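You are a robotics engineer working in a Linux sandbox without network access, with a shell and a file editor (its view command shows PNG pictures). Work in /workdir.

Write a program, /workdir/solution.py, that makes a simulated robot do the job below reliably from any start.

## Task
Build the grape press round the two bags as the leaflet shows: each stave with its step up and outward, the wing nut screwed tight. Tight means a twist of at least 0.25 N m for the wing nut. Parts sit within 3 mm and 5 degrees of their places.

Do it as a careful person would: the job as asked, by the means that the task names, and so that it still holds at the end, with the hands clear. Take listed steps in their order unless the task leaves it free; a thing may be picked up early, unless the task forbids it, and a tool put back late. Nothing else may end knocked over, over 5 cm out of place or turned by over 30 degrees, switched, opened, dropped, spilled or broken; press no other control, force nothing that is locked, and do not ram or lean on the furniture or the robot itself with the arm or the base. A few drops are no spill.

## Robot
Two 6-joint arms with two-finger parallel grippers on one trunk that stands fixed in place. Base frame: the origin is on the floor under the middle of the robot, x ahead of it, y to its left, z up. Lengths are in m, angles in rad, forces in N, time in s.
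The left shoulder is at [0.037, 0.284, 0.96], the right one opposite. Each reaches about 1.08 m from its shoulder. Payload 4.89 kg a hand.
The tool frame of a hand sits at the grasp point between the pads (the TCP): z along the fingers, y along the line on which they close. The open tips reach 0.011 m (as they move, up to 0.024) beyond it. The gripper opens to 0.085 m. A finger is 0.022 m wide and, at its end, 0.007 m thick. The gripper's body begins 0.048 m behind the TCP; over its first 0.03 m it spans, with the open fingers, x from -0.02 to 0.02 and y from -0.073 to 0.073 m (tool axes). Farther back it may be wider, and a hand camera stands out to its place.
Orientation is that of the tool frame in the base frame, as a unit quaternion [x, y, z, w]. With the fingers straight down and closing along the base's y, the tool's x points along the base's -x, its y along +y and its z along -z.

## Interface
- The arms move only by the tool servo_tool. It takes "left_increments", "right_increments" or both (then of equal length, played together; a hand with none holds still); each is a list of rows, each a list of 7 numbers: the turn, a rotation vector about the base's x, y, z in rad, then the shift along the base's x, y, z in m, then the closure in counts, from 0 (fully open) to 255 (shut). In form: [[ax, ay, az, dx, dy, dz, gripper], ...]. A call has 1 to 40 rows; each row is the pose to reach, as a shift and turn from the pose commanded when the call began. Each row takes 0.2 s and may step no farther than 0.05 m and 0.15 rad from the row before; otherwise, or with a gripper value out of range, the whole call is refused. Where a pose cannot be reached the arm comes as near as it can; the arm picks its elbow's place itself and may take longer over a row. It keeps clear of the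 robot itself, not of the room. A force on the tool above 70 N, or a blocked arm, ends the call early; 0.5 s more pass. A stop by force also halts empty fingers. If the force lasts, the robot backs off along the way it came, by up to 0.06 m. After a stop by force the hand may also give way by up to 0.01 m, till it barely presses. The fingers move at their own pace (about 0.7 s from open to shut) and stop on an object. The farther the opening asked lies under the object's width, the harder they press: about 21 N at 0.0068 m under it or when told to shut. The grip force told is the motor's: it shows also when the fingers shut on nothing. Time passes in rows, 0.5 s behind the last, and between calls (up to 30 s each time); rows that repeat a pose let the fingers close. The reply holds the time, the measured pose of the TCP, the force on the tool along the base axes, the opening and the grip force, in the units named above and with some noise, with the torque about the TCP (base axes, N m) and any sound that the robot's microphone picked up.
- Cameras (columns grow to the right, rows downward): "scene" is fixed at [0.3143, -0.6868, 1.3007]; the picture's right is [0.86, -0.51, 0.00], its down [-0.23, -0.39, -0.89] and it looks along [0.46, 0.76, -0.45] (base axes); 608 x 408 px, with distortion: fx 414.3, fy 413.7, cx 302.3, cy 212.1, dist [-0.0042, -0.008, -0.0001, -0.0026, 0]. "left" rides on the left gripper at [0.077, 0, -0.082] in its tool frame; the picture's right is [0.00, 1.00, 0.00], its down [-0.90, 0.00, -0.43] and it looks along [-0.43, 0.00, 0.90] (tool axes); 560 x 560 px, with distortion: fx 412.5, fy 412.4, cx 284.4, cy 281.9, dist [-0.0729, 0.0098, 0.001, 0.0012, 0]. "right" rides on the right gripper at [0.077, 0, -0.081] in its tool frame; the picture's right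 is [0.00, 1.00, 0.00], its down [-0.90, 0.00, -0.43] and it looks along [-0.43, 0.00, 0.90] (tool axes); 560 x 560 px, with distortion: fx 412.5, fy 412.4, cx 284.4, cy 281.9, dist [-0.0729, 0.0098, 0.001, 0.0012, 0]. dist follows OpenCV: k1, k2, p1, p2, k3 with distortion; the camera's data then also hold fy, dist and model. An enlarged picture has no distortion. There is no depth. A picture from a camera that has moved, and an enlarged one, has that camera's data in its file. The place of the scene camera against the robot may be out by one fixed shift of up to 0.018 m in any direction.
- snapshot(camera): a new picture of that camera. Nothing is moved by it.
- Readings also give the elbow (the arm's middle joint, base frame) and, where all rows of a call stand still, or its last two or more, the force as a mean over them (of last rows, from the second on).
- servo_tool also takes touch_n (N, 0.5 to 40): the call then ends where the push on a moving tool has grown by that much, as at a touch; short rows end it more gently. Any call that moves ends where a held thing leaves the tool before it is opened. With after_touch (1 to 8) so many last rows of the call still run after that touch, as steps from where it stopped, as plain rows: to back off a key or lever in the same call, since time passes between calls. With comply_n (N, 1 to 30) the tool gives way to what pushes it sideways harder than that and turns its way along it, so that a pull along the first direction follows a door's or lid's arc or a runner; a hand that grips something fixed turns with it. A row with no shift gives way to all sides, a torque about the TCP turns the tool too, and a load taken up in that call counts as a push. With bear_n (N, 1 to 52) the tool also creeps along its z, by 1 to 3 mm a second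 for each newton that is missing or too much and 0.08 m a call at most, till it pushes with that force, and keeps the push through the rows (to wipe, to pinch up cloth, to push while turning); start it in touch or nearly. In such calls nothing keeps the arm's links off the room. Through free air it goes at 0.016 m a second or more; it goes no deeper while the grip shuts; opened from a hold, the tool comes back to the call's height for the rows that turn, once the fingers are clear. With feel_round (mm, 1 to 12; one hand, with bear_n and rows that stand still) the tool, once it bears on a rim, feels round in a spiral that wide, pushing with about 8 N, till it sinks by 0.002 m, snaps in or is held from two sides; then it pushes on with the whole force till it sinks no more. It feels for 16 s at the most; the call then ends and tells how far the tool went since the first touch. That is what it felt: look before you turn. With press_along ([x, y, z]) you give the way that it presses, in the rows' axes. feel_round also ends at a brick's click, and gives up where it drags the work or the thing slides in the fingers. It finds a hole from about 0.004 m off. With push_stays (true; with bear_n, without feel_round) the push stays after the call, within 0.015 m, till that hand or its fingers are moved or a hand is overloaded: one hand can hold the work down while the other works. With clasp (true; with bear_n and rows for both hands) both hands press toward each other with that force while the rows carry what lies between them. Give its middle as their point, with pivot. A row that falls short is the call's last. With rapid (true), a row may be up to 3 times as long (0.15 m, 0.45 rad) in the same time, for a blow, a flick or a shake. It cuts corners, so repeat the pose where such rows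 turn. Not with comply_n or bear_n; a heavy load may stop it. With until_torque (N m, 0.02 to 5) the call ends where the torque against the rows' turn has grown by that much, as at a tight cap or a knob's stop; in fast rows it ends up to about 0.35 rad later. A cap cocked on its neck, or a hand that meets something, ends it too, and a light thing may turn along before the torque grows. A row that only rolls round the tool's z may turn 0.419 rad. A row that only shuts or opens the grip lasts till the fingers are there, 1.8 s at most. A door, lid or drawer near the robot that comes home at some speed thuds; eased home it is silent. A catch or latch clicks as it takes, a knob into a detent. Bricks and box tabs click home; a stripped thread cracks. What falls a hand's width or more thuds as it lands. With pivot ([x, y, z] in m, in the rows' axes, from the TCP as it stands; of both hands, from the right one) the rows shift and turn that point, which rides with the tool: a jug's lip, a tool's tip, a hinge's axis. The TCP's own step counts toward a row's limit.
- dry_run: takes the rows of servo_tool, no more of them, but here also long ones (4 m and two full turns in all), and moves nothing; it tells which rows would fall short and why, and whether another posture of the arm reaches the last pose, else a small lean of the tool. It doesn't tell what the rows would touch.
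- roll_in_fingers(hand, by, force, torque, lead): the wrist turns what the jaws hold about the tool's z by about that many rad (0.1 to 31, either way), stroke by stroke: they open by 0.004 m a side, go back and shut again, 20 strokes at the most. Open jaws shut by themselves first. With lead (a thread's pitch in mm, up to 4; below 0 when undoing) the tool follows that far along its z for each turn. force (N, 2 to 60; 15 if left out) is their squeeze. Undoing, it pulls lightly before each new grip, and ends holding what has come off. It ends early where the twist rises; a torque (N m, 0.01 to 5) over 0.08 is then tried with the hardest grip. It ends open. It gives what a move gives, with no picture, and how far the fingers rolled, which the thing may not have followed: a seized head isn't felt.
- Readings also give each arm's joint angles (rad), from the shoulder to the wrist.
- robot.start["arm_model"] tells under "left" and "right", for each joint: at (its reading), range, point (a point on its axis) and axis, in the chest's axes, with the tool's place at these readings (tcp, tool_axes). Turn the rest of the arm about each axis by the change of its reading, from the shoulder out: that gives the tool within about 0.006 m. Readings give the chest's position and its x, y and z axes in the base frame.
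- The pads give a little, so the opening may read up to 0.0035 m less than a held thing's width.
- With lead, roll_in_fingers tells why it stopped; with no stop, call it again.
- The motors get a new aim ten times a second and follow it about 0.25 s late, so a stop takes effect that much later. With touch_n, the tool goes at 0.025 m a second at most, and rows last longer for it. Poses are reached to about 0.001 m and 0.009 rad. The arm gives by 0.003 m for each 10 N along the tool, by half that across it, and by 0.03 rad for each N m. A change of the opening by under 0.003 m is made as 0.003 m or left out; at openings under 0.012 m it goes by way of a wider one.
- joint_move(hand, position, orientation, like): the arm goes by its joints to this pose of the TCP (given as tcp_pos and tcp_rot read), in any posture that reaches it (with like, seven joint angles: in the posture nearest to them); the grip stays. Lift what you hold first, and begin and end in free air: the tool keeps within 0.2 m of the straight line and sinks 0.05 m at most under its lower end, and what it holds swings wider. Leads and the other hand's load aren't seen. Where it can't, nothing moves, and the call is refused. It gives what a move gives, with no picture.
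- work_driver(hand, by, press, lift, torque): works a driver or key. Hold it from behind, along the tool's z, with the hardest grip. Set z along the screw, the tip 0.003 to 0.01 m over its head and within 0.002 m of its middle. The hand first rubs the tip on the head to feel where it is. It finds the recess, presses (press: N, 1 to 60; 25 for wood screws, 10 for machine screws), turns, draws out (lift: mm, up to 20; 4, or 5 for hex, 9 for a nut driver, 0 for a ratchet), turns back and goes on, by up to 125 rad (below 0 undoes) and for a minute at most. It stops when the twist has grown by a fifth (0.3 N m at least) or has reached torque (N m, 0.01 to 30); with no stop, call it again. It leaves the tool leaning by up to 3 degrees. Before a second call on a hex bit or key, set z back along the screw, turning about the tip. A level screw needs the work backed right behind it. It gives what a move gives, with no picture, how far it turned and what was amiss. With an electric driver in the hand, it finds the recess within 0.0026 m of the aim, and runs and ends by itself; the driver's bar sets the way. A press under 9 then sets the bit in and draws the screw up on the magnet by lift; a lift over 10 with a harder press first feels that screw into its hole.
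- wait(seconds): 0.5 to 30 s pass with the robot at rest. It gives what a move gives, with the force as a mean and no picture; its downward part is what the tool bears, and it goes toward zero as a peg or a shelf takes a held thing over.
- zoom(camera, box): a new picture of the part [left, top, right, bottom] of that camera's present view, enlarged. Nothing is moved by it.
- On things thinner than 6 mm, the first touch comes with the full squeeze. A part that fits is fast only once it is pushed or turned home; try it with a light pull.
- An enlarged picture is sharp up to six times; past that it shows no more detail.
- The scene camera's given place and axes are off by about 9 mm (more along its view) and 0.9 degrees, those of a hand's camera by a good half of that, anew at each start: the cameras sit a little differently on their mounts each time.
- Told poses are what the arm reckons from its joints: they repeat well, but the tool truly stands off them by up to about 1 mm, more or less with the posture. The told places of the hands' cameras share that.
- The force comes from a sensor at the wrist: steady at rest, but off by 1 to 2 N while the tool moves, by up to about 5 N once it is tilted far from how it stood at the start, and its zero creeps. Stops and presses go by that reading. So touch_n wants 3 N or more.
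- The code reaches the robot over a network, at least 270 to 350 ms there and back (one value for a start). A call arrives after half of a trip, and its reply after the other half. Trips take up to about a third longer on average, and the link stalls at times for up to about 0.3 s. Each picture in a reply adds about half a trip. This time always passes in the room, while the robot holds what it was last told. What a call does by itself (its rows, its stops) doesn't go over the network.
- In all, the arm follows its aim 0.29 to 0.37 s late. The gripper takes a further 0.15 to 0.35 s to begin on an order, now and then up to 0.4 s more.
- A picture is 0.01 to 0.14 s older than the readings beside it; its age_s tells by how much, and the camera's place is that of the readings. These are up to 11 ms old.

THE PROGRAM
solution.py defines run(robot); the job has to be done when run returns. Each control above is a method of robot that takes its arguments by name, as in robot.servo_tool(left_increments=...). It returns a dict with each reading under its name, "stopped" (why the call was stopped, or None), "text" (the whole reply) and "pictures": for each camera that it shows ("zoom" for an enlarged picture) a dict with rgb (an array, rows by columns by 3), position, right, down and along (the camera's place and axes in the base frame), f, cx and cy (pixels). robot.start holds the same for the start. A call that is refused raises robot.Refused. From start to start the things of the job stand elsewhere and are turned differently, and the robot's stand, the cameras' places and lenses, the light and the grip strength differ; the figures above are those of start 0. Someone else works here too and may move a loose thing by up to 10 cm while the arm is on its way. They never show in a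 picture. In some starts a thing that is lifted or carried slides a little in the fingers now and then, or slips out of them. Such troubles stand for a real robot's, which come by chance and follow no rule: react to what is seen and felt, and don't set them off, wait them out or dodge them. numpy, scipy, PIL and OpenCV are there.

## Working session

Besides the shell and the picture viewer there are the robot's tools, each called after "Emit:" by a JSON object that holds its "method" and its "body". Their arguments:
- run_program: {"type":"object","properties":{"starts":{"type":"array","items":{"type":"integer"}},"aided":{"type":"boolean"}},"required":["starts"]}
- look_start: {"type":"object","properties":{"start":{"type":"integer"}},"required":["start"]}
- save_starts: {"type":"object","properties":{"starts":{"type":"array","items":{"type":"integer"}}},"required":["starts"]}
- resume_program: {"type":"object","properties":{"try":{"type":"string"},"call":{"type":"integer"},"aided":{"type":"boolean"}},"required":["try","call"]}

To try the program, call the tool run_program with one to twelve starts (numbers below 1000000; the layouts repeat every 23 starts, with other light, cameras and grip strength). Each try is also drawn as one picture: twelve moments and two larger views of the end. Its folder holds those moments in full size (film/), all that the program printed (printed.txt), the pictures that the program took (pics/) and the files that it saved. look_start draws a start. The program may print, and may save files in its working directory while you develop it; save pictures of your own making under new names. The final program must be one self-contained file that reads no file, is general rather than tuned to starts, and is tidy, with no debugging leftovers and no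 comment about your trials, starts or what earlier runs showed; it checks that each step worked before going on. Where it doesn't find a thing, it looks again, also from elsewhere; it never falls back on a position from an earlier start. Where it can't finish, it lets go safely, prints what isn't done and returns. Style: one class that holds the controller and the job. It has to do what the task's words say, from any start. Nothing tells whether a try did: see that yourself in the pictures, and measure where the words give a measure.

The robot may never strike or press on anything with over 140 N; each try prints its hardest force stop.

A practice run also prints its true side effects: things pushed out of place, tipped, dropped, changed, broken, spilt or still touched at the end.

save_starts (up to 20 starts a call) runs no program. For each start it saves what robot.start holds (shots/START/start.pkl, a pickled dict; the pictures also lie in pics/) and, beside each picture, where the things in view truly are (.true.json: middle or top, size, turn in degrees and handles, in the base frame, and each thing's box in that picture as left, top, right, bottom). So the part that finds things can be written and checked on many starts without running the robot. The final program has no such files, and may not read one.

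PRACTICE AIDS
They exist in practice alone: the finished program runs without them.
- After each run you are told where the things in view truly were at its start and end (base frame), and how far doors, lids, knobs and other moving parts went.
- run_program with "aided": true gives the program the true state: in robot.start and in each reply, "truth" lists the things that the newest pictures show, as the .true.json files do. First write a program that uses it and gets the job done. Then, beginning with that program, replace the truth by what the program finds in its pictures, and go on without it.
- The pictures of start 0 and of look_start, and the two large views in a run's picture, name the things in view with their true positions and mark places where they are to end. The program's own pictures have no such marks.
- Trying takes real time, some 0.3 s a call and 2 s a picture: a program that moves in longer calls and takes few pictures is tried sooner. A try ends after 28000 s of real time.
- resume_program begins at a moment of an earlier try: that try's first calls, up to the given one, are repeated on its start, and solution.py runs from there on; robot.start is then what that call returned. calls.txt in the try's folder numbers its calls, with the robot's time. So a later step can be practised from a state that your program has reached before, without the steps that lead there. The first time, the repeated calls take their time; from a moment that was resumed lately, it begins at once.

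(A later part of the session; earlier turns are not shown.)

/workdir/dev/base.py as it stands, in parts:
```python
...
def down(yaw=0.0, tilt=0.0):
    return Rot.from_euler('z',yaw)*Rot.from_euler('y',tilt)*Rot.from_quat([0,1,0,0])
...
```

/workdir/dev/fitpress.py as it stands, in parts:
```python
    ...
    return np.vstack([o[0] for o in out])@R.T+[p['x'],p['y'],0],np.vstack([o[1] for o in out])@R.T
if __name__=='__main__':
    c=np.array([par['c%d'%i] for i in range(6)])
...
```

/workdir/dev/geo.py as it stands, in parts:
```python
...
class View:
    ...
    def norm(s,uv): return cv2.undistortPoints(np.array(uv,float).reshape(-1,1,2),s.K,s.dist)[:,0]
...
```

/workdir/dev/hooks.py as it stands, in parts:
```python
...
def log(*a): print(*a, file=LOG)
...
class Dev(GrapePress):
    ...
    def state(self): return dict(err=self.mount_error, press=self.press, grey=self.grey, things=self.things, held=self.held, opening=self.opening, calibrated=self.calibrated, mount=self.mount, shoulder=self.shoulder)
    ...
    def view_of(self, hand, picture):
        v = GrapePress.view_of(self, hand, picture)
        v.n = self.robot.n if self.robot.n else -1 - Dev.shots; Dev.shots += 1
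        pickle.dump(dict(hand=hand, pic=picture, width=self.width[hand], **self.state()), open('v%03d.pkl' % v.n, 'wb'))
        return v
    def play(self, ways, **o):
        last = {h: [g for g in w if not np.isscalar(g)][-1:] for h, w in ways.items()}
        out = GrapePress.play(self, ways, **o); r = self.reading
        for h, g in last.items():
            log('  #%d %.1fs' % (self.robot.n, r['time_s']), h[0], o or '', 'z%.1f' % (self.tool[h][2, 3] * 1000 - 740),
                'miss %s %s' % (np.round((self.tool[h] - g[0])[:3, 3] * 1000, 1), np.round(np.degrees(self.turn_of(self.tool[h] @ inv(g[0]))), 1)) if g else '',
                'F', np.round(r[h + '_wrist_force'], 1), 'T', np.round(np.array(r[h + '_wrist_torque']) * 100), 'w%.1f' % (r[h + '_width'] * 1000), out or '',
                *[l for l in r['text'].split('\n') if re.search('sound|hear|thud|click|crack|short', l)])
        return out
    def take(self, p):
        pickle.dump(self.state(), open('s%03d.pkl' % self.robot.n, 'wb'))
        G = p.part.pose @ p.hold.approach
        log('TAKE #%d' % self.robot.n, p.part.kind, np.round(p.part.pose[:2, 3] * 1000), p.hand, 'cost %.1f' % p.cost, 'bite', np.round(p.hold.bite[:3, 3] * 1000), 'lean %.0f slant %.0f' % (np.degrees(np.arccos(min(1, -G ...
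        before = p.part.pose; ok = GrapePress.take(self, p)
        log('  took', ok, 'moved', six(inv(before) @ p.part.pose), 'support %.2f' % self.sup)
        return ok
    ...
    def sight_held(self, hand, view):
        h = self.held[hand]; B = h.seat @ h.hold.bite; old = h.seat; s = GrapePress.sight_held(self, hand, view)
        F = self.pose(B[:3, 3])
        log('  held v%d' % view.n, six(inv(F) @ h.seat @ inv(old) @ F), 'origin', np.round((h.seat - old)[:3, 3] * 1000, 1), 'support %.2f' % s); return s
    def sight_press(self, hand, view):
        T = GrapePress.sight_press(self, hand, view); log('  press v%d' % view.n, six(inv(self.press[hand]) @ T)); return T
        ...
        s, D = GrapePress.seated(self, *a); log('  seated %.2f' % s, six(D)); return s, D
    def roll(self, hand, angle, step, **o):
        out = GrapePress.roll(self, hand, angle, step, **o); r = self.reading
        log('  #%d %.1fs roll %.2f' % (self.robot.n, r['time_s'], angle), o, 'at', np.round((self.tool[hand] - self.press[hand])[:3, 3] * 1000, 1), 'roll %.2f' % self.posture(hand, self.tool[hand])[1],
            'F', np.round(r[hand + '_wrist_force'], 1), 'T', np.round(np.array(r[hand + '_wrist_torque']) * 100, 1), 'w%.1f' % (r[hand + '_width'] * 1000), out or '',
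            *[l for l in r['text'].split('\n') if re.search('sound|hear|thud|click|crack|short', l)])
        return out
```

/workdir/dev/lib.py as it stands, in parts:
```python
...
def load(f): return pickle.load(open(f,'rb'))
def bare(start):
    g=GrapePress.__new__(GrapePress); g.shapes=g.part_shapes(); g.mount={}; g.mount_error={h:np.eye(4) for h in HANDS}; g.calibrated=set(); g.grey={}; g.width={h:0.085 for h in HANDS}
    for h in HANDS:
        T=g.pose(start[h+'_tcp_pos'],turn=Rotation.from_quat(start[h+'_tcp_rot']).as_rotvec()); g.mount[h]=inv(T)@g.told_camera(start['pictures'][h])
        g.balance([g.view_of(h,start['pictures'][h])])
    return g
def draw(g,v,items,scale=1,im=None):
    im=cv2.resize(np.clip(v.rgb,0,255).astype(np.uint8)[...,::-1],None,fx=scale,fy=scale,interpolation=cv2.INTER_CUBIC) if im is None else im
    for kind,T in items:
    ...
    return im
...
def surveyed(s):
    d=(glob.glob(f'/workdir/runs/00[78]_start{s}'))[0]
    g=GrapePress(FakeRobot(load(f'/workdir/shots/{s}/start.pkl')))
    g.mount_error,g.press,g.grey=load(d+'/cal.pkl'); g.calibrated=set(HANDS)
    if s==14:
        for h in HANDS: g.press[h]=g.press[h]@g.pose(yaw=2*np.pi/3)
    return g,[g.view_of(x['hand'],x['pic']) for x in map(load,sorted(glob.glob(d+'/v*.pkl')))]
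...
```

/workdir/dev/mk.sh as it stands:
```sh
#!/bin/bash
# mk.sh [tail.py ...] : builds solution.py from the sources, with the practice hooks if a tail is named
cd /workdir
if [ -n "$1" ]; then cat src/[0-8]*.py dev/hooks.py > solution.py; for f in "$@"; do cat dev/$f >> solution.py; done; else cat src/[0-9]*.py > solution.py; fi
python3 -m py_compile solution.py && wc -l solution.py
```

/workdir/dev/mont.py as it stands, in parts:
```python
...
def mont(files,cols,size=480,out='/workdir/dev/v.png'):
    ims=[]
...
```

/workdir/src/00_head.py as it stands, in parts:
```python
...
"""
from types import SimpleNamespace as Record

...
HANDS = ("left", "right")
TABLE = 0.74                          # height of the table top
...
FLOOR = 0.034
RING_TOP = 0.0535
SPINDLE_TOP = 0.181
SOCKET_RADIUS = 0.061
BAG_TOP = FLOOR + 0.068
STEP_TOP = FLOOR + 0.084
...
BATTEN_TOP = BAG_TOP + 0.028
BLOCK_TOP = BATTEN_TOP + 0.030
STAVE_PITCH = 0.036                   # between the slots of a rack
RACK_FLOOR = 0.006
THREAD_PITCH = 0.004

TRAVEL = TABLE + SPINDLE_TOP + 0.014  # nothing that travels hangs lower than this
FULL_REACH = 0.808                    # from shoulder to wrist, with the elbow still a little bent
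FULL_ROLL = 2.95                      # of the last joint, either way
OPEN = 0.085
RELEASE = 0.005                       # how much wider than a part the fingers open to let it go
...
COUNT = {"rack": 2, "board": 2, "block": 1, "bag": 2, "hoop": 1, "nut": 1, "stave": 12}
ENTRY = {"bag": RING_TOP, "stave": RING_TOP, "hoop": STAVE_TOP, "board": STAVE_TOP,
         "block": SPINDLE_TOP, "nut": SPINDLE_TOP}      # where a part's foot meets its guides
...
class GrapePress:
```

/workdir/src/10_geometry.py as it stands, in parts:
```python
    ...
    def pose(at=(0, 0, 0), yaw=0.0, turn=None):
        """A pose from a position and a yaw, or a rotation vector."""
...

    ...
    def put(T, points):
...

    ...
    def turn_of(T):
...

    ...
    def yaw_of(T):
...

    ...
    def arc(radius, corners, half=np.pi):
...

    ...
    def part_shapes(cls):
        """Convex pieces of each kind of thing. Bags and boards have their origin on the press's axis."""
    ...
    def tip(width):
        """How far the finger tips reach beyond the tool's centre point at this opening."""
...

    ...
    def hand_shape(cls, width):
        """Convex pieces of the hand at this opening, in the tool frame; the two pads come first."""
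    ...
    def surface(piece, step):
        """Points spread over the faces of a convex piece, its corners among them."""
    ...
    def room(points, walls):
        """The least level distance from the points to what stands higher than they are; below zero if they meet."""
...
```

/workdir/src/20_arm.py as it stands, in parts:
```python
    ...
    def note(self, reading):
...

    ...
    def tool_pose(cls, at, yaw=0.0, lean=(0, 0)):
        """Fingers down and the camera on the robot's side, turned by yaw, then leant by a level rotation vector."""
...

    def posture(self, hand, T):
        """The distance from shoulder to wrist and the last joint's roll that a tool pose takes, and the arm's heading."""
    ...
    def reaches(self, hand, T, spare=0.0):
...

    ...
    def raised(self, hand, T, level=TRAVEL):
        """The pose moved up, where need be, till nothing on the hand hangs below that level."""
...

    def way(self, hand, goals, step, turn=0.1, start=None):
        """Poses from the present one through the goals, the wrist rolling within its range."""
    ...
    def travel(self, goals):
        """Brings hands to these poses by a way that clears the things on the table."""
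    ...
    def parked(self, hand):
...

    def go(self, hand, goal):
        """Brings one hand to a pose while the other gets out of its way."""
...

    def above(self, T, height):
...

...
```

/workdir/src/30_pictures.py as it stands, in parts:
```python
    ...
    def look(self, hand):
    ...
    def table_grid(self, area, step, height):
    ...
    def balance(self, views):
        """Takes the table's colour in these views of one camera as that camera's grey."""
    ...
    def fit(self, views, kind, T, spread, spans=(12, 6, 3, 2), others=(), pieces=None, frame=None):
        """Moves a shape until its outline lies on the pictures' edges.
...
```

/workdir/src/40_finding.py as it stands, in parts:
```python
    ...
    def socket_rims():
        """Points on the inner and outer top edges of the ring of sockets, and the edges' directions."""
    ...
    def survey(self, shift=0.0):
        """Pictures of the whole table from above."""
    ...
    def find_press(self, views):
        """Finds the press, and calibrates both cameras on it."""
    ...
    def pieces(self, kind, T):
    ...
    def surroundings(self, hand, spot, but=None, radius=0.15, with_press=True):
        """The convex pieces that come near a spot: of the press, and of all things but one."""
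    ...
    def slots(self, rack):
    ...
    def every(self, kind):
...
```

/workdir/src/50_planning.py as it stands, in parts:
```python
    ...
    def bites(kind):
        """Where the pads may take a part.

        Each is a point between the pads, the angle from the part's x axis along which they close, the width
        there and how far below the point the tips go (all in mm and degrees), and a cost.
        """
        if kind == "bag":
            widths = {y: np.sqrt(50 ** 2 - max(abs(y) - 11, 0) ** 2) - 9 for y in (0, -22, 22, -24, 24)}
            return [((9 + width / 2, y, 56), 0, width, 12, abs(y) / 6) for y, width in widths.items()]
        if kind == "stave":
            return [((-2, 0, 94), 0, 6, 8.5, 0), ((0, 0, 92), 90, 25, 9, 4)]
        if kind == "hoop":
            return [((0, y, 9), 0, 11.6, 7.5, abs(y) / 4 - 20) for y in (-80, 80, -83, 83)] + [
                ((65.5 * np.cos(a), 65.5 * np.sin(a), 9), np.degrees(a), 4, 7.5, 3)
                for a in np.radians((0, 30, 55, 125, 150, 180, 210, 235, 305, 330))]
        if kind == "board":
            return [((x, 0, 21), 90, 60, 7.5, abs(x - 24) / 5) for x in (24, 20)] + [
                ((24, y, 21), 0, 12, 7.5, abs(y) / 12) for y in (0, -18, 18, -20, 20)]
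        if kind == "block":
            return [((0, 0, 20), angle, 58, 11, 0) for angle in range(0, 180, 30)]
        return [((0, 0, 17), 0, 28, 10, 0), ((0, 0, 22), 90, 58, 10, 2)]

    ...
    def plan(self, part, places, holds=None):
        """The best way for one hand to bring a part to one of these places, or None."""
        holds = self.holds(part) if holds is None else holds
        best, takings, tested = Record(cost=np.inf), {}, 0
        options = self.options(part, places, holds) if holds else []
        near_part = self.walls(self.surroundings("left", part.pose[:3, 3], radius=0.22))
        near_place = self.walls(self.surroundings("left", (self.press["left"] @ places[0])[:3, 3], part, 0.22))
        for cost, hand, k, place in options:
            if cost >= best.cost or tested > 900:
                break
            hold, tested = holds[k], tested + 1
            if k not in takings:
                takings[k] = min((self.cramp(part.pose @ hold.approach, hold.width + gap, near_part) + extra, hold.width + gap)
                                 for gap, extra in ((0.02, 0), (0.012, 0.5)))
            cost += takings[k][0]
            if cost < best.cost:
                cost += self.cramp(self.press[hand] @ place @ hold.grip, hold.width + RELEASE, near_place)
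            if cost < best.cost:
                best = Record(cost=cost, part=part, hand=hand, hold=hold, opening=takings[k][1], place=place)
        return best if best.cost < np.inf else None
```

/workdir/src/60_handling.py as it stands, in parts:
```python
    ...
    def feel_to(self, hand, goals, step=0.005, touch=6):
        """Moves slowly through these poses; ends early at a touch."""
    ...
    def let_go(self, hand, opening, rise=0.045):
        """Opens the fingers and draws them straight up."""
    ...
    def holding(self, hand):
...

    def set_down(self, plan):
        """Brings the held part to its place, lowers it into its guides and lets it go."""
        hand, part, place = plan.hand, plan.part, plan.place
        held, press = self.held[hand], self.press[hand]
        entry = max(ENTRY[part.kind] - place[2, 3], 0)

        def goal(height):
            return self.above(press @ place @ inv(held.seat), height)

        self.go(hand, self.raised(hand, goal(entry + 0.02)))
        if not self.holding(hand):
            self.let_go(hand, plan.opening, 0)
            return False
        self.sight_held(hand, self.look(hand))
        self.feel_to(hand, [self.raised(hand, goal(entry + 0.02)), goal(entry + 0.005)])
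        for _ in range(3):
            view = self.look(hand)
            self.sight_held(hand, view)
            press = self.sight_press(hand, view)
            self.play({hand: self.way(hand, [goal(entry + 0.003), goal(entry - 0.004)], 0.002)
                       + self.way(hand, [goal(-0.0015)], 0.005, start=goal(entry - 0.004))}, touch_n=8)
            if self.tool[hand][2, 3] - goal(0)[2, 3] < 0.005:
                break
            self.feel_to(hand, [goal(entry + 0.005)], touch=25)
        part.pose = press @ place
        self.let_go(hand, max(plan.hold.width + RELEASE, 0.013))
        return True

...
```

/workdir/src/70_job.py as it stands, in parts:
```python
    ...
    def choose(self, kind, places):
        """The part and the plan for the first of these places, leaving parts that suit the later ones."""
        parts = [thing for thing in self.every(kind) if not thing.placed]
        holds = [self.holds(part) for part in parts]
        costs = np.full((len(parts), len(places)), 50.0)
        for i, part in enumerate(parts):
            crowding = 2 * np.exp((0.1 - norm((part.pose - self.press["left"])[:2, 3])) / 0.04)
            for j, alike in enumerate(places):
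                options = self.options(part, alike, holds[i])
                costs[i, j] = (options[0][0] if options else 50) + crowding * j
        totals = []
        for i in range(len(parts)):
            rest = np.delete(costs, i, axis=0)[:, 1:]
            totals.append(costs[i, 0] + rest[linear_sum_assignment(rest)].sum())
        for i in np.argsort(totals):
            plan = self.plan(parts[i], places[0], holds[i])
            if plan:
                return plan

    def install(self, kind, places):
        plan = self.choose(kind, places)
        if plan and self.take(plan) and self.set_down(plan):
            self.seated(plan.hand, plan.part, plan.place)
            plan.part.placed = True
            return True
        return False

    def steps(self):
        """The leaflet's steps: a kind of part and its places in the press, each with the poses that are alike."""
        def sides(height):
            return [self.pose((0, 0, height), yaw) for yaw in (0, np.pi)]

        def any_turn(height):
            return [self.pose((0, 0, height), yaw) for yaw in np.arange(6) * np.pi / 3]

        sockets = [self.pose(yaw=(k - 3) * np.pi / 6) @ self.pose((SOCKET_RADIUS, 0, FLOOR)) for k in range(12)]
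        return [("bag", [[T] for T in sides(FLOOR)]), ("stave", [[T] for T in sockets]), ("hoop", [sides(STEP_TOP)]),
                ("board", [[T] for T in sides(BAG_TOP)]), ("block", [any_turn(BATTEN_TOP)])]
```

```bash
cd /workdir; cat >> dev/lib.py <<'E'
def revive(f):
    d=load(f); g=GrapePress.__new__(GrapePress); g.shapes=g.part_shapes(); g.clouds={}
    g.mount_error,g.press,g.grey,g.things,g.held,g.opening,g.calibrated,g.mount=(d[k] for k in 'err press grey things held opening calibrated mount'.split())
    g.shoulder=d.get('shoulder') or {'left':np.array([0.037,0.284,0.96]),'right':np.array([0.037,-0.284,0.96])}
    g.width={h:d.get('width',0.085) for h in HANDS}; g.tool={}
    if 'pic' not in d: return g,None
    v=g.view_of(d['hand'],d['pic']); g.tool[d['hand']]=v.tool
    return g,v
def six(T): return 'd%s r%s' % (np.round(T[:3, 3] * 1000, 1), np.round(np.degrees(GrapePress.turn_of(T)), 1))
E
rm -f dev/v.png; python3 - <<'E'
import sys; sys.path.insert(0,'dev')
from lib import *
from mont import mont
ims=[]
for n in (1,8,14,19,24,27,32):
    g,v=revive('runs/011_start4/v%03d.pkl'%n); P=g.press['left']
    yaw=g.yaw_of(inv(P)@v.tool@g.held['left'].seat)
    T0=P@g.pose((0,0,0.169),yaw)
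    T,s=g.fit([v],'nut',T0,(0.0005,0.0005,0.004,1e-4,1e-4,0.1),(16,10,5,3,2))
    print(n,six(inv(P)@T),s,'tcp',(v.tool-P)[2,3]*1000)
    ims.append(draw(g,v,[('nut',T)]))
mont(ims[:6],3,520)
E
```

```text
1 d[ -0.3   0.4 170. ] r[ 0.  0. 60.] 0.8403361344537815 tcp 201.8347976352046
8 d[ -0.2   0.5 169.9] r[  0.   -0.  -77.8] 0.8780487804878049 tcp 200.9995113166727
14 d[ -0.5   0.3 169.9] r[ -0.    0.  102.3] 0.8172043010752689 tcp 200.58398172204005
19 d[ -0.5   0.3 168.8] r[ -0.    0.  102.4] 0.824468085106383 tcp 198.69673053373327
24 d[ -0.4   0.4 167.8] r[ -0.    0.  102.9] 0.827027027027027 tcp 198.62650765555924
27 d[ -0.4   0.6 166.9] r[  0.   -0.  -77.3] 0.9262295081967213 tcp 197.36776961702463
32 d[ -0.3   0.2 167.1] r[ 0.   0.  14.8] 0.75 tcp 197.81607030602487
```

View /workdir/dev/v.png

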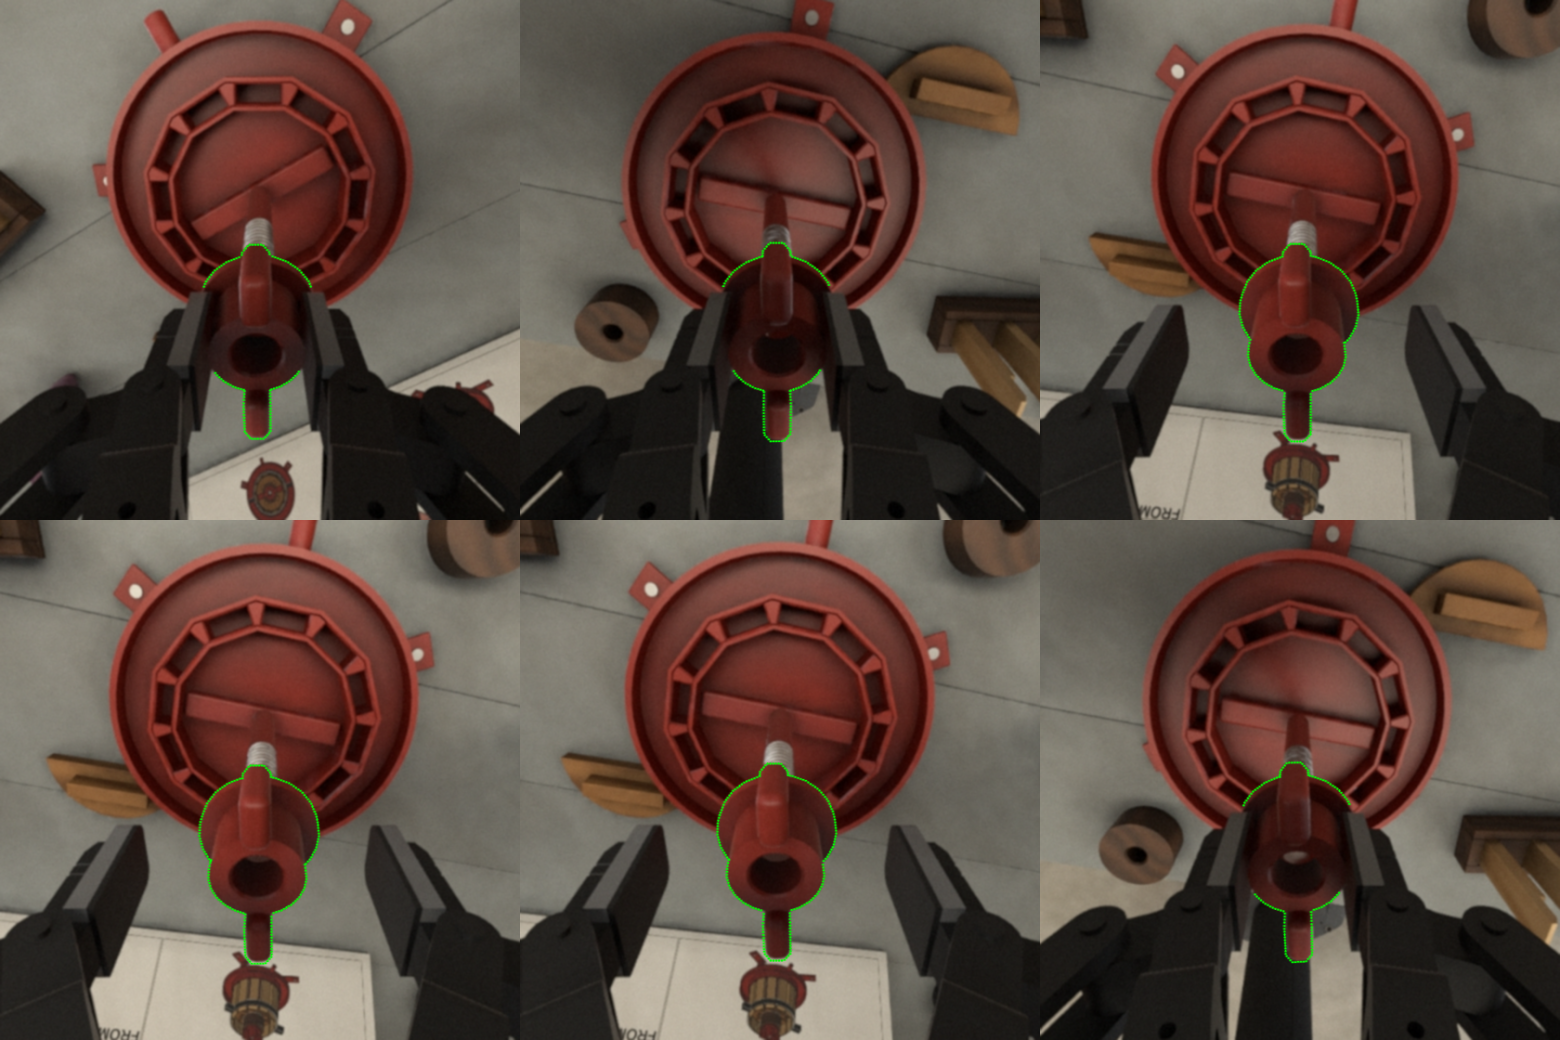

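```bash
cd /workdir; python3 - <<'E'
import re
def sub(p,a,b):
    s=open(p).read(); assert s.count(a)==1,(p,a,s.count(a)); open(p,'w').write(s.replace(a,b))
sub('src/00_head.py','SPINDLE_TOP = 0.181\n','SPINDLE_TOP = 0.181\nTHREAD_TOP = 0.170                    # where the nut comes to rest before it is turned\n')
sub('src/00_head.py','RACK_FLOOR = 0.006\nTHREAD_PITCH = 0.004\n','RACK_FLOOR = 0.006\nRACK_TOP = 0.0255\nTHREAD_PITCH = 0.002\nTWIST = 0.25                          # that the nut needs, in N m\n')
s=open('src/20_arm.py').read(); i=s.index('    def roll(self'); open('src/20_arm.py','w').write(s[:i])
sub('src/50_planning.py','return [((0, 0, 17), 0, 28, 10, 0), ((0, 0, 22), 90, 58, 10, 2)]','return [((0, 0, 17), 0, 28, 10, 0), ((0, 0, 22), 90, 58, 10, 4)]')
sub('src/50_planning.py','''hold=hold, opening=takings[k][1], place=place)
        return best if best.cost < np.inf else None
''','''hold=hold, opening=takings[k][1], place=place,
                              entry=ENTRY[part.kind], final=True)
        return best if best.cost < np.inf else None

    def stations(self, part):
        """Where a part can be stood to take it anew: groups of poses that are alike, the handiest first."""
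        if part.kind == "stave":
            filled = np.array([stave.pose[:3, 3] for stave in self.every("stave")])
            groups = [[slot, slot @ self.pose(yaw=np.pi)] for rack in self.every("rack") for slot in self.slots(rack)
                      if norm(filled - slot[:3, 3], axis=1).min() > 0.01]
        else:
            middle = self.middle(part.kind, np.eye(4)) * (1, 1, 0)
            radius = norm((np.vstack(self.shapes[part.kind]) - middle)[:, :2], axis=1).max()
            disc = np.pad(np.vstack([self.arc(r, 36) for r in np.linspace(0, radius, 5)]), ((0, 0), (0, 1)))
            walls = self.walls(self.surroundings("left", self.press["left"][:3, 3], part, 1.0))
            groups = [[self.pose(spot, yaw) @ self.pose(-middle) for yaw in np.arange(8) * np.pi / 4]
                      for spot in self.table_grid((0.63 + radius, 0.92, -0.5, 0.6), 0.025, 0).reshape(-1, 3)
                      if self.room(disc + spot, walls) > 0.025]
        handy = (part.pose[:3, 3] + 2 * self.press["left"][:3, 3]) / 3 - (0.15, 0, 0)
        groups.sort(key=lambda group: norm(group[0][:3, 3] - handy))
        return [[inv(self.press["left"]) @ T for T in group] for group in groups]

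    def detour(self, part, places):
        """A plan that brings the part to a station from which it can go on to one of these places, or None."""
        lying, holds = part.pose, self.holds(part)
        for station in self.stations(part)[:25]:
            plan = self.plan(part, station, holds)
            if plan:
                part.pose = self.press[plan.hand] @ plan.place
                onward, part.pose = self.plan(part, places), lying
                if onward:
                    plan.entry, plan.final = RACK_TOP if part.kind == "stave" else 0, False
                    return plan
''')
s=open('src/60_handling.py').read(); i=s.index('    def set_down(self')
s=s[:i]+'''    def insert(self, plan):
        """Brings the held part to its place and lowers it into its guides. Tells whether it went home."""
        hand, place = plan.hand, plan.place
        held, press = self.held[hand], self.press[hand]
        entry = max(plan.entry - place[2, 3], 0)

        def goal(height, aside=(0, 0)):
            return self.above(press @ place @ self.pose((*aside, 0)) @ inv(held.seat), height)

        self.go(hand, self.raised(hand, goal(entry + 0.02)))
        if not self.holding(hand):
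            return False
        self.sight_held(hand, self.look(hand))
        self.feel_to(hand, [self.raised(hand, goal(entry + 0.02)), goal(entry + 0.005)])
        for aside in np.array([(0, 0), (0, 0), (1, 0), (-1, 0), (0, 1), (0, -1)]) * 0.0012:
            if not self.holding(hand):
                return False
            view = self.look(hand)
            self.sight_held(hand, view)
            press = self.sight_press(hand, view) if plan.final else press
            within = goal(max(entry - 0.004, 0), aside)
            self.play({hand: self.way(hand, [goal(entry + 0.003, aside), within], 0.002)
                       + self.way(hand, [goal(-0.002)], 0.005, start=within)}, touch_n=8)
            if self.tool[hand][2, 3] - goal(0)[2, 3] < 0.005:
                plan.part.pose = press @ place
                return self.holding(hand)
            self.feel_to(hand, [self.above(self.tool[hand], 0.004), goal(entry + 0.005)], touch=25)
        return False

    def release(self, hand):
        self.let_go(hand, max(self.held[hand].hold.width + RELEASE, 0.013))

    def seated(self, hand, part, place):
        """Whether a picture shows the part at its place."""
        view = self.look(hand)
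        goal = self.sight_press(hand, view) @ place
        others = self.surroundings(hand, goal[:3, 3], part)
        T, support = self.fit([view], part.kind, goal, (0.002, 0.002, 0.001, 0.02, 0.02, 0.05), (6, 4, 2), others)
        return support, inv(goal) @ T

    # ------------------------------------------------------------------ the wing nut

    def twist(self, hand):
        """The torque with which the nut resists being screwed down."""
        return self.reading[hand + "_wrist_torque"][2]

    def stroke(self, hand, step):
        """Turns the held nut clockwise about the spindle as far as the wrist goes. Tells whether it got stiff."""
        axis = self.pose(self.tool[hand][:3, 3] if self.tool[hand][2, 2] < -0.9999 else self.press[hand][:3, 3])
        turned = 0
        while turned < 3:
            poses = [axis @ self.pose(yaw=-k * step) @ inv(axis) @ self.tool[hand] for k in range(1, 36)]
            poses = list(takewhile(lambda T: self.reaches(hand, T) and self.posture(hand, T)[1] > -2.75, poses))
            if not poses or not self.holding(hand):
                break
            if self.play({hand: poses}, bear_n=3, until_torque=1.4 * TWIST - (max(self.twist(hand), 0) if turned else 0)):
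                return True
            turned += len(poses) * step
        return False

    def regrip(self, hand, nut):
        """Opens round the wings, turns back, looks where the nut is and takes its hub again."""
        hub = self.pose((0, 0, 0.007 + self.tip(0.028))) @ self.tool_pose((0, 0, 0), np.pi / 2)

        def grip():
            grips = [nut.pose @ self.pose(yaw=yaw) @ hub for yaw in (0, np.pi)]
            return max((T for T in grips if self.reaches(hand, T)), key=lambda T: self.posture(hand, T)[1])

        def upright(T):
            return self.pose((*nut.pose[:2, 3], T[2, 3]), self.yaw_of(T))

        nut.pose, self.held[hand] = upright(self.tool[hand] @ self.held[hand].seat), None
        self.play({hand: [0.072]})
        self.play({hand: self.way(hand, [grip()], 0.005, 0.3)}, rapid=True)
        nut.pose, support = self.fit([self.look(hand)], "nut", nut.pose, (0.0005, 0.0005, 0.003, 1e-5, 1e-5, 0.3), (24, 16, 10, 5, 3, 2))
        if support < 0.4:
            return False
        self.play({hand: self.way(hand, [grip()], 0.005) + [0.0]})
        self.held[hand] = Record(part=nut, hold=Record(width=0.028), seat=inv(self.tool[hand]) @ nut.pose)
        return self.holding(hand)

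    def tighten(self, hand, nut):
        """Screws the held nut down, stroke by stroke, till it lies on the block with the twist asked for."""
        for _ in range(20):
            gap = nut.pose[2, 3] - TABLE - BLOCK_TOP
            if self.stroke(hand, 0.14 if gap > 0.0025 else 0.05):
                self.note(self.robot.wait(seconds=0.5))
                return self.twist(hand) > TWIST
            if not self.regrip(hand, nut):
                break
        return False

'''
open('src/60_handling.py','w').write(s)
sub('src/00_head.py','from types import','from itertools import takewhile\nfrom types import')
s=open('src/70_job.py').read(); i=s.index('    def install(self'); j=s.index('    def steps(self')
s=s[:i].rstrip('\n')+'''
        for i in np.argsort(totals):
            plan = self.detour(parts[i], places[0])
            if plan:
                return plan

    def install(self, kind, places):
        """Puts a part at the first of these places; where something is amiss, it looks round and begins anew."""
        for attempt in range(5):
            plan = self.choose(kind, places)
            if plan and self.take(plan):
                hand, part = plan.hand, plan.part
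                if self.insert(plan):
                    if kind == "nut" and plan.final:
                        tight = self.tighten(hand, part)
                        self.let_go(hand, 0.072)
                        self.seated(hand, part, inv(self.press[hand]) @ part.pose)
                        return tight
                    self.release(hand)
                    if plan.final:
                        self.seated(hand, part, plan.place)
                        part.placed = True
                        return True
                    continue
                if self.holding(hand):
                    return False
                self.let_go(hand, OPEN, 0)
            self.opening = dict.fromkeys(HANDS, OPEN)
            self.find_parts(self.survey((0, 0.04, -0.04)[attempt % 3]))
        return False

'''+s[j:].replace('("block", [any_turn(BATTEN_TOP)])]','("block", [any_turn(BATTEN_TOP)]),\n                ("nut", [any_turn(THREAD_TOP)])]')
open('src/70_job.py','w').write(s)
s=open('dev/hooks.py').read(); i=s.index('    def roll(self')
s=s[:i]+'''    def regrip(self, hand, nut):
        ok = GrapePress.regrip(self, hand, nut); log('  nut', ok, six(inv(self.press[hand]) @ nut.pose), 'roll %.2f' % self.posture(hand, self.tool[hand])[1]); return ok
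    def tighten(self, hand, nut):
        pickle.dump(self.state(), open('s%03d.pkl' % self.robot.n, 'wb'))
        ok = GrapePress.tighten(self, hand, nut); log('TIGHT', ok, self.twist(hand), self.reading['text'][-200:]); print('tight', ok, self.twist(hand)); return ok
    def find_parts(self, views):
        GrapePress.find_parts(self, views); log('FOUND #%d' % self.robot.n, {k: len(self.every(k)) for k in COUNT})
'''
open('dev/hooks.py','w').write(s)
E
cat > dev/t_job.py <<'E'

def run(robot):
    g = Dev(robot)
    views = [g.view_of(h, robot.start['pictures'][h]) for h in HANDS] + g.survey()
    for h in HANDS: g.balance([v for v in views if v.hand == h])
    g.find_press(views); g.find_parts(views[2:])
    for kind, places in g.steps():
        for k in range(len(places)):
            if not g.install(kind, places[k:]):
                print('failed', kind, k); g.robot.snapshot(camera='scene'); return
    g.opening = dict.fromkeys(HANDS, OPEN); g.survey()
    g.travel({h: g.parked(h) for h in HANDS})
E
dev/mk.sh t_job.py; cat dev/pl.py; sed -n 1,30p src/70_job.py
```

```text
1127 solution.py
from lib import *
import time
P=GrapePress.pose
def show(g,tag,p,t0):
    if p is None: print('   ',tag,'NONE %.1fs'%(time.time()-t0)); return
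    G=p.part.pose@p.hold.approach; A=g.press[p.hand]@p.place@p.hold.grip
    print('   ',tag,p.hand,'cost %.1f'%p.cost,'bite',np.round(p.hold.bite[:3,3]*1000),'w%.0f/%.0f'%(p.hold.width*1000,p.opening*1000),'lean %.0f/%.0f'%(np.degrees(np.arccos(min(1,-G[2,2]))),np.degrees(np.arccos(min(1,-A[2,2])))),'slant %.0f'%np.degrees(np.arcsin(G[2,1])),'maxx %.3f'%g.put(G,np.vstack(g.hand_shape(p.opening)))[:,0].max(),'%.1fs'%(time.time()-t0))
for s in [int(a) for a in sys.argv[1:]] or SURVEYED:
    g,vs=surveyed(s); g.find_parts(vs[2:]); print(s,g.press['left'][:2,3])
    def step(kind,places,quiet=False):
        t0=time.time(); c=[(g.plan(t,places),t) for t in g.every(kind) if not t.placed]
        p,t=min(c,key=lambda x:x[0].cost if x[0] else 1e9)
        if not quiet or p is None or p.cost>6: show(g,kind+str(np.round(t.pose[:2,3],2)),p,t0)
        t.pose=g.press['left']@(p.place if p else places[0]); t.placed=True
    for a in (0,np.pi): step('bag',[P((0,0,FLOOR),a)])
    for k in range(12): step('stave',[P(yaw=(k-3)*np.pi/6)@P((SOCKET_RADIUS,0,FLOOR))],True)
    step('hoop',[P((0,0,STEP_TOP),a) for a in (0,np.pi)])
    for a in (0,np.pi): step('board',[P((0,0,BAG_TOP),a)])
    step('block',[P((0,0,BATTEN_TOP),a) for a in np.arange(6)*np.pi/3])
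    step('nut',[P((0,0,SPINDLE_TOP),a) for a in np.arange(6)*np.pi/3])
    # ------------------------------------------------------------------ the job

    def choose(self, kind, places):
        """The part and the plan for the first of these places, leaving parts that suit the later ones."""
        parts = [thing for thing in self.every(kind) if not thing.placed]
        holds = [self.holds(part) for part in parts]
        costs = np.full((len(parts), len(places)), 50.0)
        for i, part in enumerate(parts):
            crowding = 2 * np.exp((0.1 - norm((part.pose - self.press["left"])[:2, 3])) / 0.04)
            for j, alike in enumerate(places):
                options = self.options(part, alike, holds[i])
                costs[i, j] = (options[0][0] if options else 50) + crowding * j
        totals = []
        for i in range(len(parts)):
            rest = np.delete(costs, i, axis=0)[:, 1:]
            totals.append(costs[i, 0] + rest[linear_sum_assignment(rest)].sum())
        for i in np.argsort(totals):
            plan = self.plan(parts[i], places[0], holds[i])
            if plan:
                return plan
        for i in np.argsort(totals):
            plan = self.detour(parts[i], places[0])
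            if plan:
                return plan

    def install(self, kind, places):
        """Puts a part at the first of these places; where something is amiss, it looks round and begins anew."""
        for attempt in range(5):
            plan = self.choose(kind, places)
            if plan and self.take(plan):
```

```bash
cd /workdir; cat > dev/mock.py <<'E'
# A stand-in robot without physics, for finding code errors and collisions offline.
from lib import *
import lib,copy,time
G=GrapePress; P=G.pose; put=G.put
RGB={'press':(150,55,45),'nut':(150,55,45),'bag':(120,75,105),'hoop':(30,30,30),'stave':(190,145,85),'board':(170,115,60),'block':(110,75,50),'rack':(95,65,42),'hand':(25,25,25)}
class Refused(Exception): pass
class Mock:
    Refused=Refused
    def __init__(m,s,events=None):
        g,vs=surveyed(s); g.find_parts(vs[2:]); m.g=g; m.t=0; m.n=0; m.events=events or (lambda m,h:None); m.warned=set()
        m.press=g.press['left']; m.things=[Record(kind=t.kind,pose=t.pose) for t in g.things]
        st=load(f'/workdir/shots/{s}/start.pkl'); m.pic={h:{k:v for k,v in st['pictures'][h].items() if k!='rgb'} for h in HANDS}
        m.tool={h:P(st[h+'_tcp_pos'],turn=Rotation.from_quat(st[h+'_tcp_rot']).as_rotvec()) for h in HANDS}
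        m.w={h:0.085 for h in HANDS}; m.held={h:None for h in HANDS}; m.tq={h:0 for h in HANDS}; m.rng=np.random.default_rng(s)
        m.start=dict(st); m.start.update(m.reply(None)); m.start['pictures']={h:m.render(h) for h in HANDS}; m.cloud={}
    def reply(m,stop):
        r=dict(time_s=m.t,stopped=stop,text=stop or '')
        for h in HANDS:
            r.update({h+'_tcp_pos':list(m.tool[h][:3,3]),h+'_tcp_rot':list(Rotation.from_matrix(m.tool[h][:3,:3]).as_quat()),h+'_width':m.w[h],h+'_wrist_force':[0,0,0],h+'_wrist_torque':[0,0,m.tq[h]],h+'_grip_force':0})
        return r
    def all(m,but=None):
        out=[('press',p) for p in m.g.pieces('press',m.press)]
        return out+[(t.kind,p) for t in m.things if t is not but for p in m.g.pieces(t.kind,t.pose)]
    def render(m,h):
        C=m.tool[h]@m.g.mount[h]; pic=dict(m.pic[h]); pic.update(position=list(C[:3,3]),right=list(C[:3,0]),down=list(C[:3,1]),along=list(C[:3,2]),dist=[0]*5)
        f=np.array([pic['f'],pic.get('fy',pic['f'])]); c=np.array([pic['cx'],pic['cy']])
        u,v=np.meshgrid(np.arange(560),np.arange(560)); D=(np.dstack([(u-c[0])/f[0],(v-c[1])/f[1],np.ones((560,560))])@C[:3,:3].T).astype(np.float32)
        im=np.full((560,560,3),125,np.float32); Z=np.full((560,560),9,np.float32); eye=C[:3,3]
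        items=m.all()+[('hand',put(m.tool[h],p)) for p in G.hand_shape(m.w[h])[:8]]
        R=inv(m.press); rim,tan=G.socket_rims()
        for kind,p in items:
            L=(p-eye)@C[:3,:3]
            if L[:,2].min()<0.005: continue
            px=L[:,:2]/L[:,2:]*f+c; a=np.clip(px.min(0).astype(int),0,560); b=np.clip(px.max(0).astype(int)+2,0,560)
            if (b<=a).any(): continue
            E=np.unique(np.round(ConvexHull(p).equations,6),axis=0); S=np.s_[a[1]:b[1],a[0]:b[0]]
            sl=D[S]@E[:,:3].T.astype(np.float32); t=(-(E[:,3]+E[:,:3]@eye)).astype(np.float32)/np.where(sl==0,1e-9,sl)
            en=np.where(sl<0,t,-1); k=en.argmax(-1); t0=en.max(-1); hit=(t0<np.where(sl>0,t,9).min(-1))&(t0<Z[S])&(t0>0)
            col=np.array(RGB[kind])*(0.72+0.28*E[k[hit],:3]@[0.3,0.25,0.92])[:,None]
            if kind=='press':
                q=put(R,eye+D[S][hit]*t0[hit][:,None]); an=(np.arctan2(q[:,1],q[:,0])+np.pi/12)%(np.pi/6)-np.pi/12; r=np.hypot(q[:,0],q[:,1])*np.cos(an)
                col[(r<0.0526)&(q[:,2]<0.054)]*=0.75; col[(r<0.0075)&(q[:,2]>0.1)]=170
            Z[S][hit]=t0[hit]; im[S][hit]=col
        pic['rgb']=np.clip(cv2.GaussianBlur(im,(0,0),0.8)+m.rng.normal(0,1.5,im.shape),0,255).astype(np.uint8); return pic
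    def snapshot(m,camera):
        m.n+=1; m.t+=0.4; r=m.reply(None); r['pictures']={camera:m.render(camera)} if camera in HANDS else {}; return r
    def wait(m,seconds): m.n+=1; m.t+=seconds; return m.reply(None)
    def floor(m,t):
        c=m.g.middle(t.kind,t.pose); r=norm(c[:2]-m.press[:2,3])
        if r<0.07 and t.pose[2,2]>0.9: return dict(bag=FLOOR,stave=FLOOR,hoop=STEP_TOP,board=BAG_TOP,block=BATTEN_TOP,nut=getattr(t,'z',THREAD_TOP))[t.kind]
        if t.kind=='stave' and any(norm(s[:2,3]-c[:2])<0.005 for k in m.things if k.kind=='rack' for s in m.g.slots(k)): return RACK_FLOOR
        return 0
    def gap(m,t): return np.vstack(m.g.pieces(t.kind,t.pose))[:,2].min()-TABLE-m.floor(t)
    def grip(m,h,o):
        if o>m.w[h]+1e-4:
            if m.held[h]:
                t=m.held[h][0]; d=m.gap(t); t.pose=P((0,0,-d))@t.pose
                if d>0.004: print('MOCK let go of',t.kind,'%.0f mm up'%(d*1000))
            m.held[h]=None; m.w[h]=o; m.tq[h]=0
        elif not m.held[h] and o<m.w[h]:
            z=G.tip(m.w[h]); best=None
            for t in m.things:
                if t.kind=='rack' or norm(m.g.middle(t.kind,t.pose)-m.tool[h][:3,3])>0.12: continue
                if t.kind not in m.cloud: m.cloud[t.kind]=np.vstack([G.surface(p,0.002) for p in m.g.shapes[t.kind]])
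                q=put(inv(m.tool[h])@t.pose,m.cloud[t.kind]); q=q[(abs(q[:,0])<0.011)&(q[:,2]<z)&(q[:,2]>z-0.038)&(abs(q[:,1])<m.w[h]/2)]
                if len(q)>5 and (best is None or len(q)>len(best[1])): best=(t,q)
            if best and np.ptp(best[1][:,1])>o:
                t,q=best; m.w[h]=np.ptp(q[:,1])
                if not hasattr(t,'z'): t.pose=m.tool[h]@P((0,-(q[:,1].max()+q[:,1].min())/2,0))@inv(m.tool[h])@t.pose
                m.held[h]=(t,inv(m.tool[h])@t.pose)
            else: m.w[h]=o
    def check(m,h):
        T=m.tool[h]; st,ro,_=m.g.posture(h,T)
        if st>FULL_REACH+0.012 or abs(ro)>2.99: m.warn('reach %s %.3f %.2f'%(h,st,ro),'reach')
        if T[2,3]>1.08: return
        key=round(m.w[h],3)
        if key not in m.cloud: m.cloud[key]=np.vstack([G.surface(p,0.005 if p[:,2].max()>-0.08 else 0.02) for p in G.hand_shape(key)])
        t=m.held[h] and m.held[h][0]; sets=[('hand',put(T,m.cloud[key]))]
        if t: sets.append((t.kind,put(t.pose,m.cloud[t.kind][::7])))
        for name,q in sets:
            if q[:,2].min()<TABLE-0.0025: m.warn(name+' in table','table')
            q=q[q[:,2]<TABLE+0.21]
            for kind,p in m.all(t) if len(q) else []:
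                if name!='hand' and (kind=='rack' and name=='stave' or kind=='press' and norm(m.g.middle(t.kind,t.pose)[:2]-m.press[:2,3])<0.07): continue
                z=q[(q>p.min(0)).all(1)&(q<p.max(0)).all(1)]
                if len(z):
                    E=ConvexHull(p).equations; d=(z@E[:,:3].T+E[:,3]).max(1).min()
                    if d<-0.0012: m.warn('%s hits %s %.1f mm'%(name,kind,-d*1000),name+kind)
    def warn(m,text,key):
        if (m.n,key) not in m.warned: m.warned.add((m.n,key)); print('MOCK #%d'%m.n,text)
    def servo_tool(m,left_increments=None,right_increments=None,touch_n=None,rapid=False,bear_n=None,until_torque=None,**k):
        m.n+=1; m.t+=0.9; rows={h:np.array(r,float) for h,r in (('left',left_increments),('right',right_increments)) if r is not None}
        assert rows and len({len(r) for r in rows.values()})==1 and all(1<=len(r)<=40 for r in rows.values())
        assert until_torque is None or 0.02<=until_torque<=5
        for r in rows.values():
            d=np.diff(np.vstack([np.zeros(7),r]),axis=0)
            assert norm(d[:,:3],axis=1).max()<=(0.45 if rapid else 0.15) and norm(d[:,3:6],axis=1).max()<=(0.15 if rapid else 0.05) and 0<=r[:,6].min() and r[:,6].max()<=255
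        S={h:m.tool[h].copy() for h in rows}; sink=0
        for i in range(len(next(iter(rows.values())))):
            dt=0.2
            for h,r in rows.items():
                T=P(turn=r[i,:3])@S[h]; T[:3,3]=S[h][:3,3]+r[i,3:6]-(0,0,sink); old=m.tool[h]; m.tool[h]=T
                if touch_n: dt=max(dt,norm((T-old)[:3,3])/0.025)
                w=m.w[h]; m.grip(h,0.085*(1-r[i,6]/255)); dt+=0.7*(abs(w-m.w[h])>0.002 and np.allclose(T,old))
                if m.held[h]:
                    t,seat=m.held[h]; yaw=G.yaw_of(T@seat@inv(t.pose)); t.pose=T@seat
                    if t.kind=='nut' and bear_n:
                        dz=-yaw/2/np.pi*0.002; t.z=getattr(t,'z',THREAD_TOP)-dz; sink+=dz
                        if t.z<BLOCK_TOP: m.tq[h]=0.4; m.t+=dt; return m.reply('stopped in row %d: the torque has grown'%i)
                    elif m.gap(t)<-1e-4 and T[2,3]<old[2,3]:
                        up=P((0,0,-m.gap(t))); t.pose=up@t.pose; m.tool[h]=up@T
                        if not touch_n: m.warn('unguarded touch','touch')
                        return m.reply('stopped in row %d: the force on the tool changed by as much as was asked'%i)
                out=m.events(m,h)
                if out: return m.reply(out)
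                if not np.allclose(T,old): m.check(h)
            m.t+=dt
        return m.reply(None)
def go(s,tail='t_job.py',events=None):
    os.makedirs(f'/tmp/mock{s}',exist_ok=True); os.chdir(f'/tmp/mock{s}'); os.system('rm -f *.pkl')
    ns={}; src=''.join(open(f).read() for f in sorted(glob.glob('/workdir/src/[0-8]*.py')))+open('/workdir/dev/hooks.py').read()+open('/workdir/dev/'+tail).read()
    open('sol.py','w').write(src); exec(compile(src,'sol.py','exec'),ns); m=Mock(s,events); t0=time.time(); ns['run'](m)
    print('start',s,'sim %.0f s'%m.t,'calls',m.n,'real %.0f s'%(time.time()-t0),'in press',sum(norm(m.g.middle(t.kind,t.pose)[:2]-m.press[:2,3])<0.07 for t in m.things))
    return m
if __name__=='__main__':
    for s in sys.argv[1:]: go(int(s))
E
cd dev; export OMP_NUM_THREADS=1 OPENBLAS_NUM_THREADS=1; (timeout 550 python3 mock.py 8 > /tmp/m8.txt 2>&1 &) ; timeout 550 python3 mock.py 2 2>&1 | tail -20; sleep 20; tail -20 /tmp/m8.txt
```

```text
tight True 0.4
start 2 sim 671 s calls 307 real 40 s in press 19
MOCK #160 stave hits bag 1.5 mm
MOCK #170 stave hits bag 1.3 mm
MOCK #172 stave hits bag 2.9 mm
MOCK #184 stave hits bag 1.4 mm
MOCK #232 board hits bag 2.4 mm
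tight True 0.4
start 8 sim 697 s calls 319 real 43 s in press 19
```

```bash
cd /workdir/dev; export OMP_NUM_THREADS=1 OPENBLAS_NUM_THREADS=1; (timeout 560 python3 mock.py 0 1 3 4 5 6 7 > /tmp/ma.txt 2>&1 &) ; timeout 560 python3 mock.py 10 11 13 14 18 19 > /tmp/mb.txt 2>&1; sleep 45; cat /tmp/ma.txt /tmp/mb.txt | grep -v tight | cut -c1-150 | head -70; grep TAKE /tmp/mock{8,10}/log.txt | grep -v stave | cut -c1-170
```

```text
MOCK #148 stave hits bag 1.5 mm
MOCK #158 stave hits bag 1.2 mm
MOCK #160 stave hits bag 2.6 mm
MOCK #172 stave hits bag 1.3 mm
MOCK #208 board hits bag 2.8 mm
MOCK #220 board hits bag 2.8 mm
start 10 sim 674 s calls 307 real 42 s in press 19
MOCK #208 board hits bag 1.9 mm
start 11 sim 670 s calls 307 real 39 s in press 19
start 13 sim 697 s calls 322 real 41 s in press 19
MOCK #148 stave hits bag 1.2 mm
MOCK #158 stave hits bag 2.2 mm
MOCK #160 stave hits bag 2.7 mm
MOCK #172 stave hits bag 1.4 mm
MOCK #196 hoop hits stave 1.6 mm
MOCK #197 hoop hits stave 1.7 mm
MOCK #199 hoop hits stave 1.8 mm
MOCK #200 hoop hits stave 1.8 mm
MOCK #202 hoop hits stave 1.2 mm
MOCK #203 hoop hits stave 1.9 mm
MOCK #205 hoop hits stave 1.4 mm
MOCK #206 hoop hits stave 1.9 mm
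MOCK #208 hoop hits stave 1.7 mm
MOCK #209 hoop hits stave 2.1 mm
MOCK #211 hoop hits stave 1.4 mm
MOCK #212 hoop hits stave 1.7 mm
failed hoop 0
start 14 sim 444 s calls 213 real 30 s in press 15
start 18 sim 670 s calls 307 real 38 s in press 19
MOCK #148 stave hits bag 1.3 mm
MOCK #158 stave hits bag 2.2 mm
MOCK #160 stave hits bag 2.4 mm
MOCK #172 stave hits bag 1.2 mm
MOCK #220 board hits bag 2.9 mm
start 19 sim 664 s calls 302 real 41 s in press 19
/tmp/mock8/log.txt:TAKE #18 bag [1017. -400.] right cost 2.4 bite [30. -0. 56.] lean 14 slant -0 to d[-108.7 -330.2    0. ] r[ 0.   0.  90.2]
/tmp/mock8/log.txt:TAKE #30 bag [ 680. -280.] right cost 6.1 bite [ 29. -24.  56.] lean 7 slant 0 to d[ 0.  0. 34.] r[0. 0. 0.]
/tmp/mock8/log.txt:TAKE #42 bag [1029.  -63.] right cost 15.3 bite [29. 24. 56.] lean 27 slant -14 to d[ 0.  0. 34.] r[  0.   0. 180.]
/tmp/mock8/log.txt:TAKE #198 hoop [945. 370.] left cost 2.3 bite [ 0. 80.  9.] lean 0 slant -0 to d[  0.   0. 118.] r[0. 0. 0.]
/tmp/mock8/log.txt:TAKE #210 board [ 926. -263.] right cost 3.9 bite [20.  0. 21.] lean 4 slant 0 to d[  0.   0. 102.] r[0. 0. 0.]
/tmp/mock8/log.txt:TAKE #222 board [ 708. -124.] right cost 3.8 bite [20.  0. 21.] lean 0 slant -0 to d[  0.   0. 102.] r[  0.   0. 180.]
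/tmp/mock8/log.txt:TAKE #234 block [641.  57.] left cost 1.3 bite [ 0. -0. 20.] lean 0 slant -0 to d[  0.   0. 130.] r[0. 0. 0.]
/tmp/mock8/log.txt:TAKE #246 nut [702. 244.] left cost 1.3 bite [ 0.  0. 17.] lean 0 slant -0 to d[  0.   0. 170.] r[ 0.  0. 60.]
/tmp/mock10/log.txt:TAKE #18 bag [963.  38.] right cost 17.3 bite [ 29. -24.  56.] lean 36 slant -14 to d[ 0.  0. 34.] r[0. 0. 0.]
/tmp/mock10/log.txt:TAKE #30 bag [ 989. -134.] right cost 15.1 bite [ 29. -24.  56.] lean 14 slant 14 to d[ 0.  0. 34.] r[  0.   0. 180.]
/tmp/mock10/log.txt:TAKE #186 hoop [951. 235.] left cost 2.3 bite [ 0. 80.  9.] lean 0 slant -0 to d[  0.   0. 118.] r[0. 0. 0.]
/tmp/mock10/log.txt:TAKE #198 board [ 717. -179.] left cost 3.7 bite [20.  0. 21.] lean 4 slant 0 to d[  0.   0. 102.] r[0. 0. 0.]
/tmp/mock10/log.txt:TAKE #210 board [ 754. -359.] right cost 3.5 bite [20. -0. 21.] lean 4 slant 0 to d[  0.   0. 102.] r[  0.   0. 180.]
/tmp/mock10/log.txt:TAKE #222 block [674. 169.] left cost 1.3 bite [ 0.  0. 20.] lean 0 slant 0 to d[  0.   0. 130.] r[0. 0. 0.]
/tmp/mock10/log.txt:TAKE #234 nut [720. 380.] left cost 1.4 bite [ 0.  0. 17.] lean 0 slant 0 to d[  0.   0. 170.] r[ 0.  0. 60.]
```

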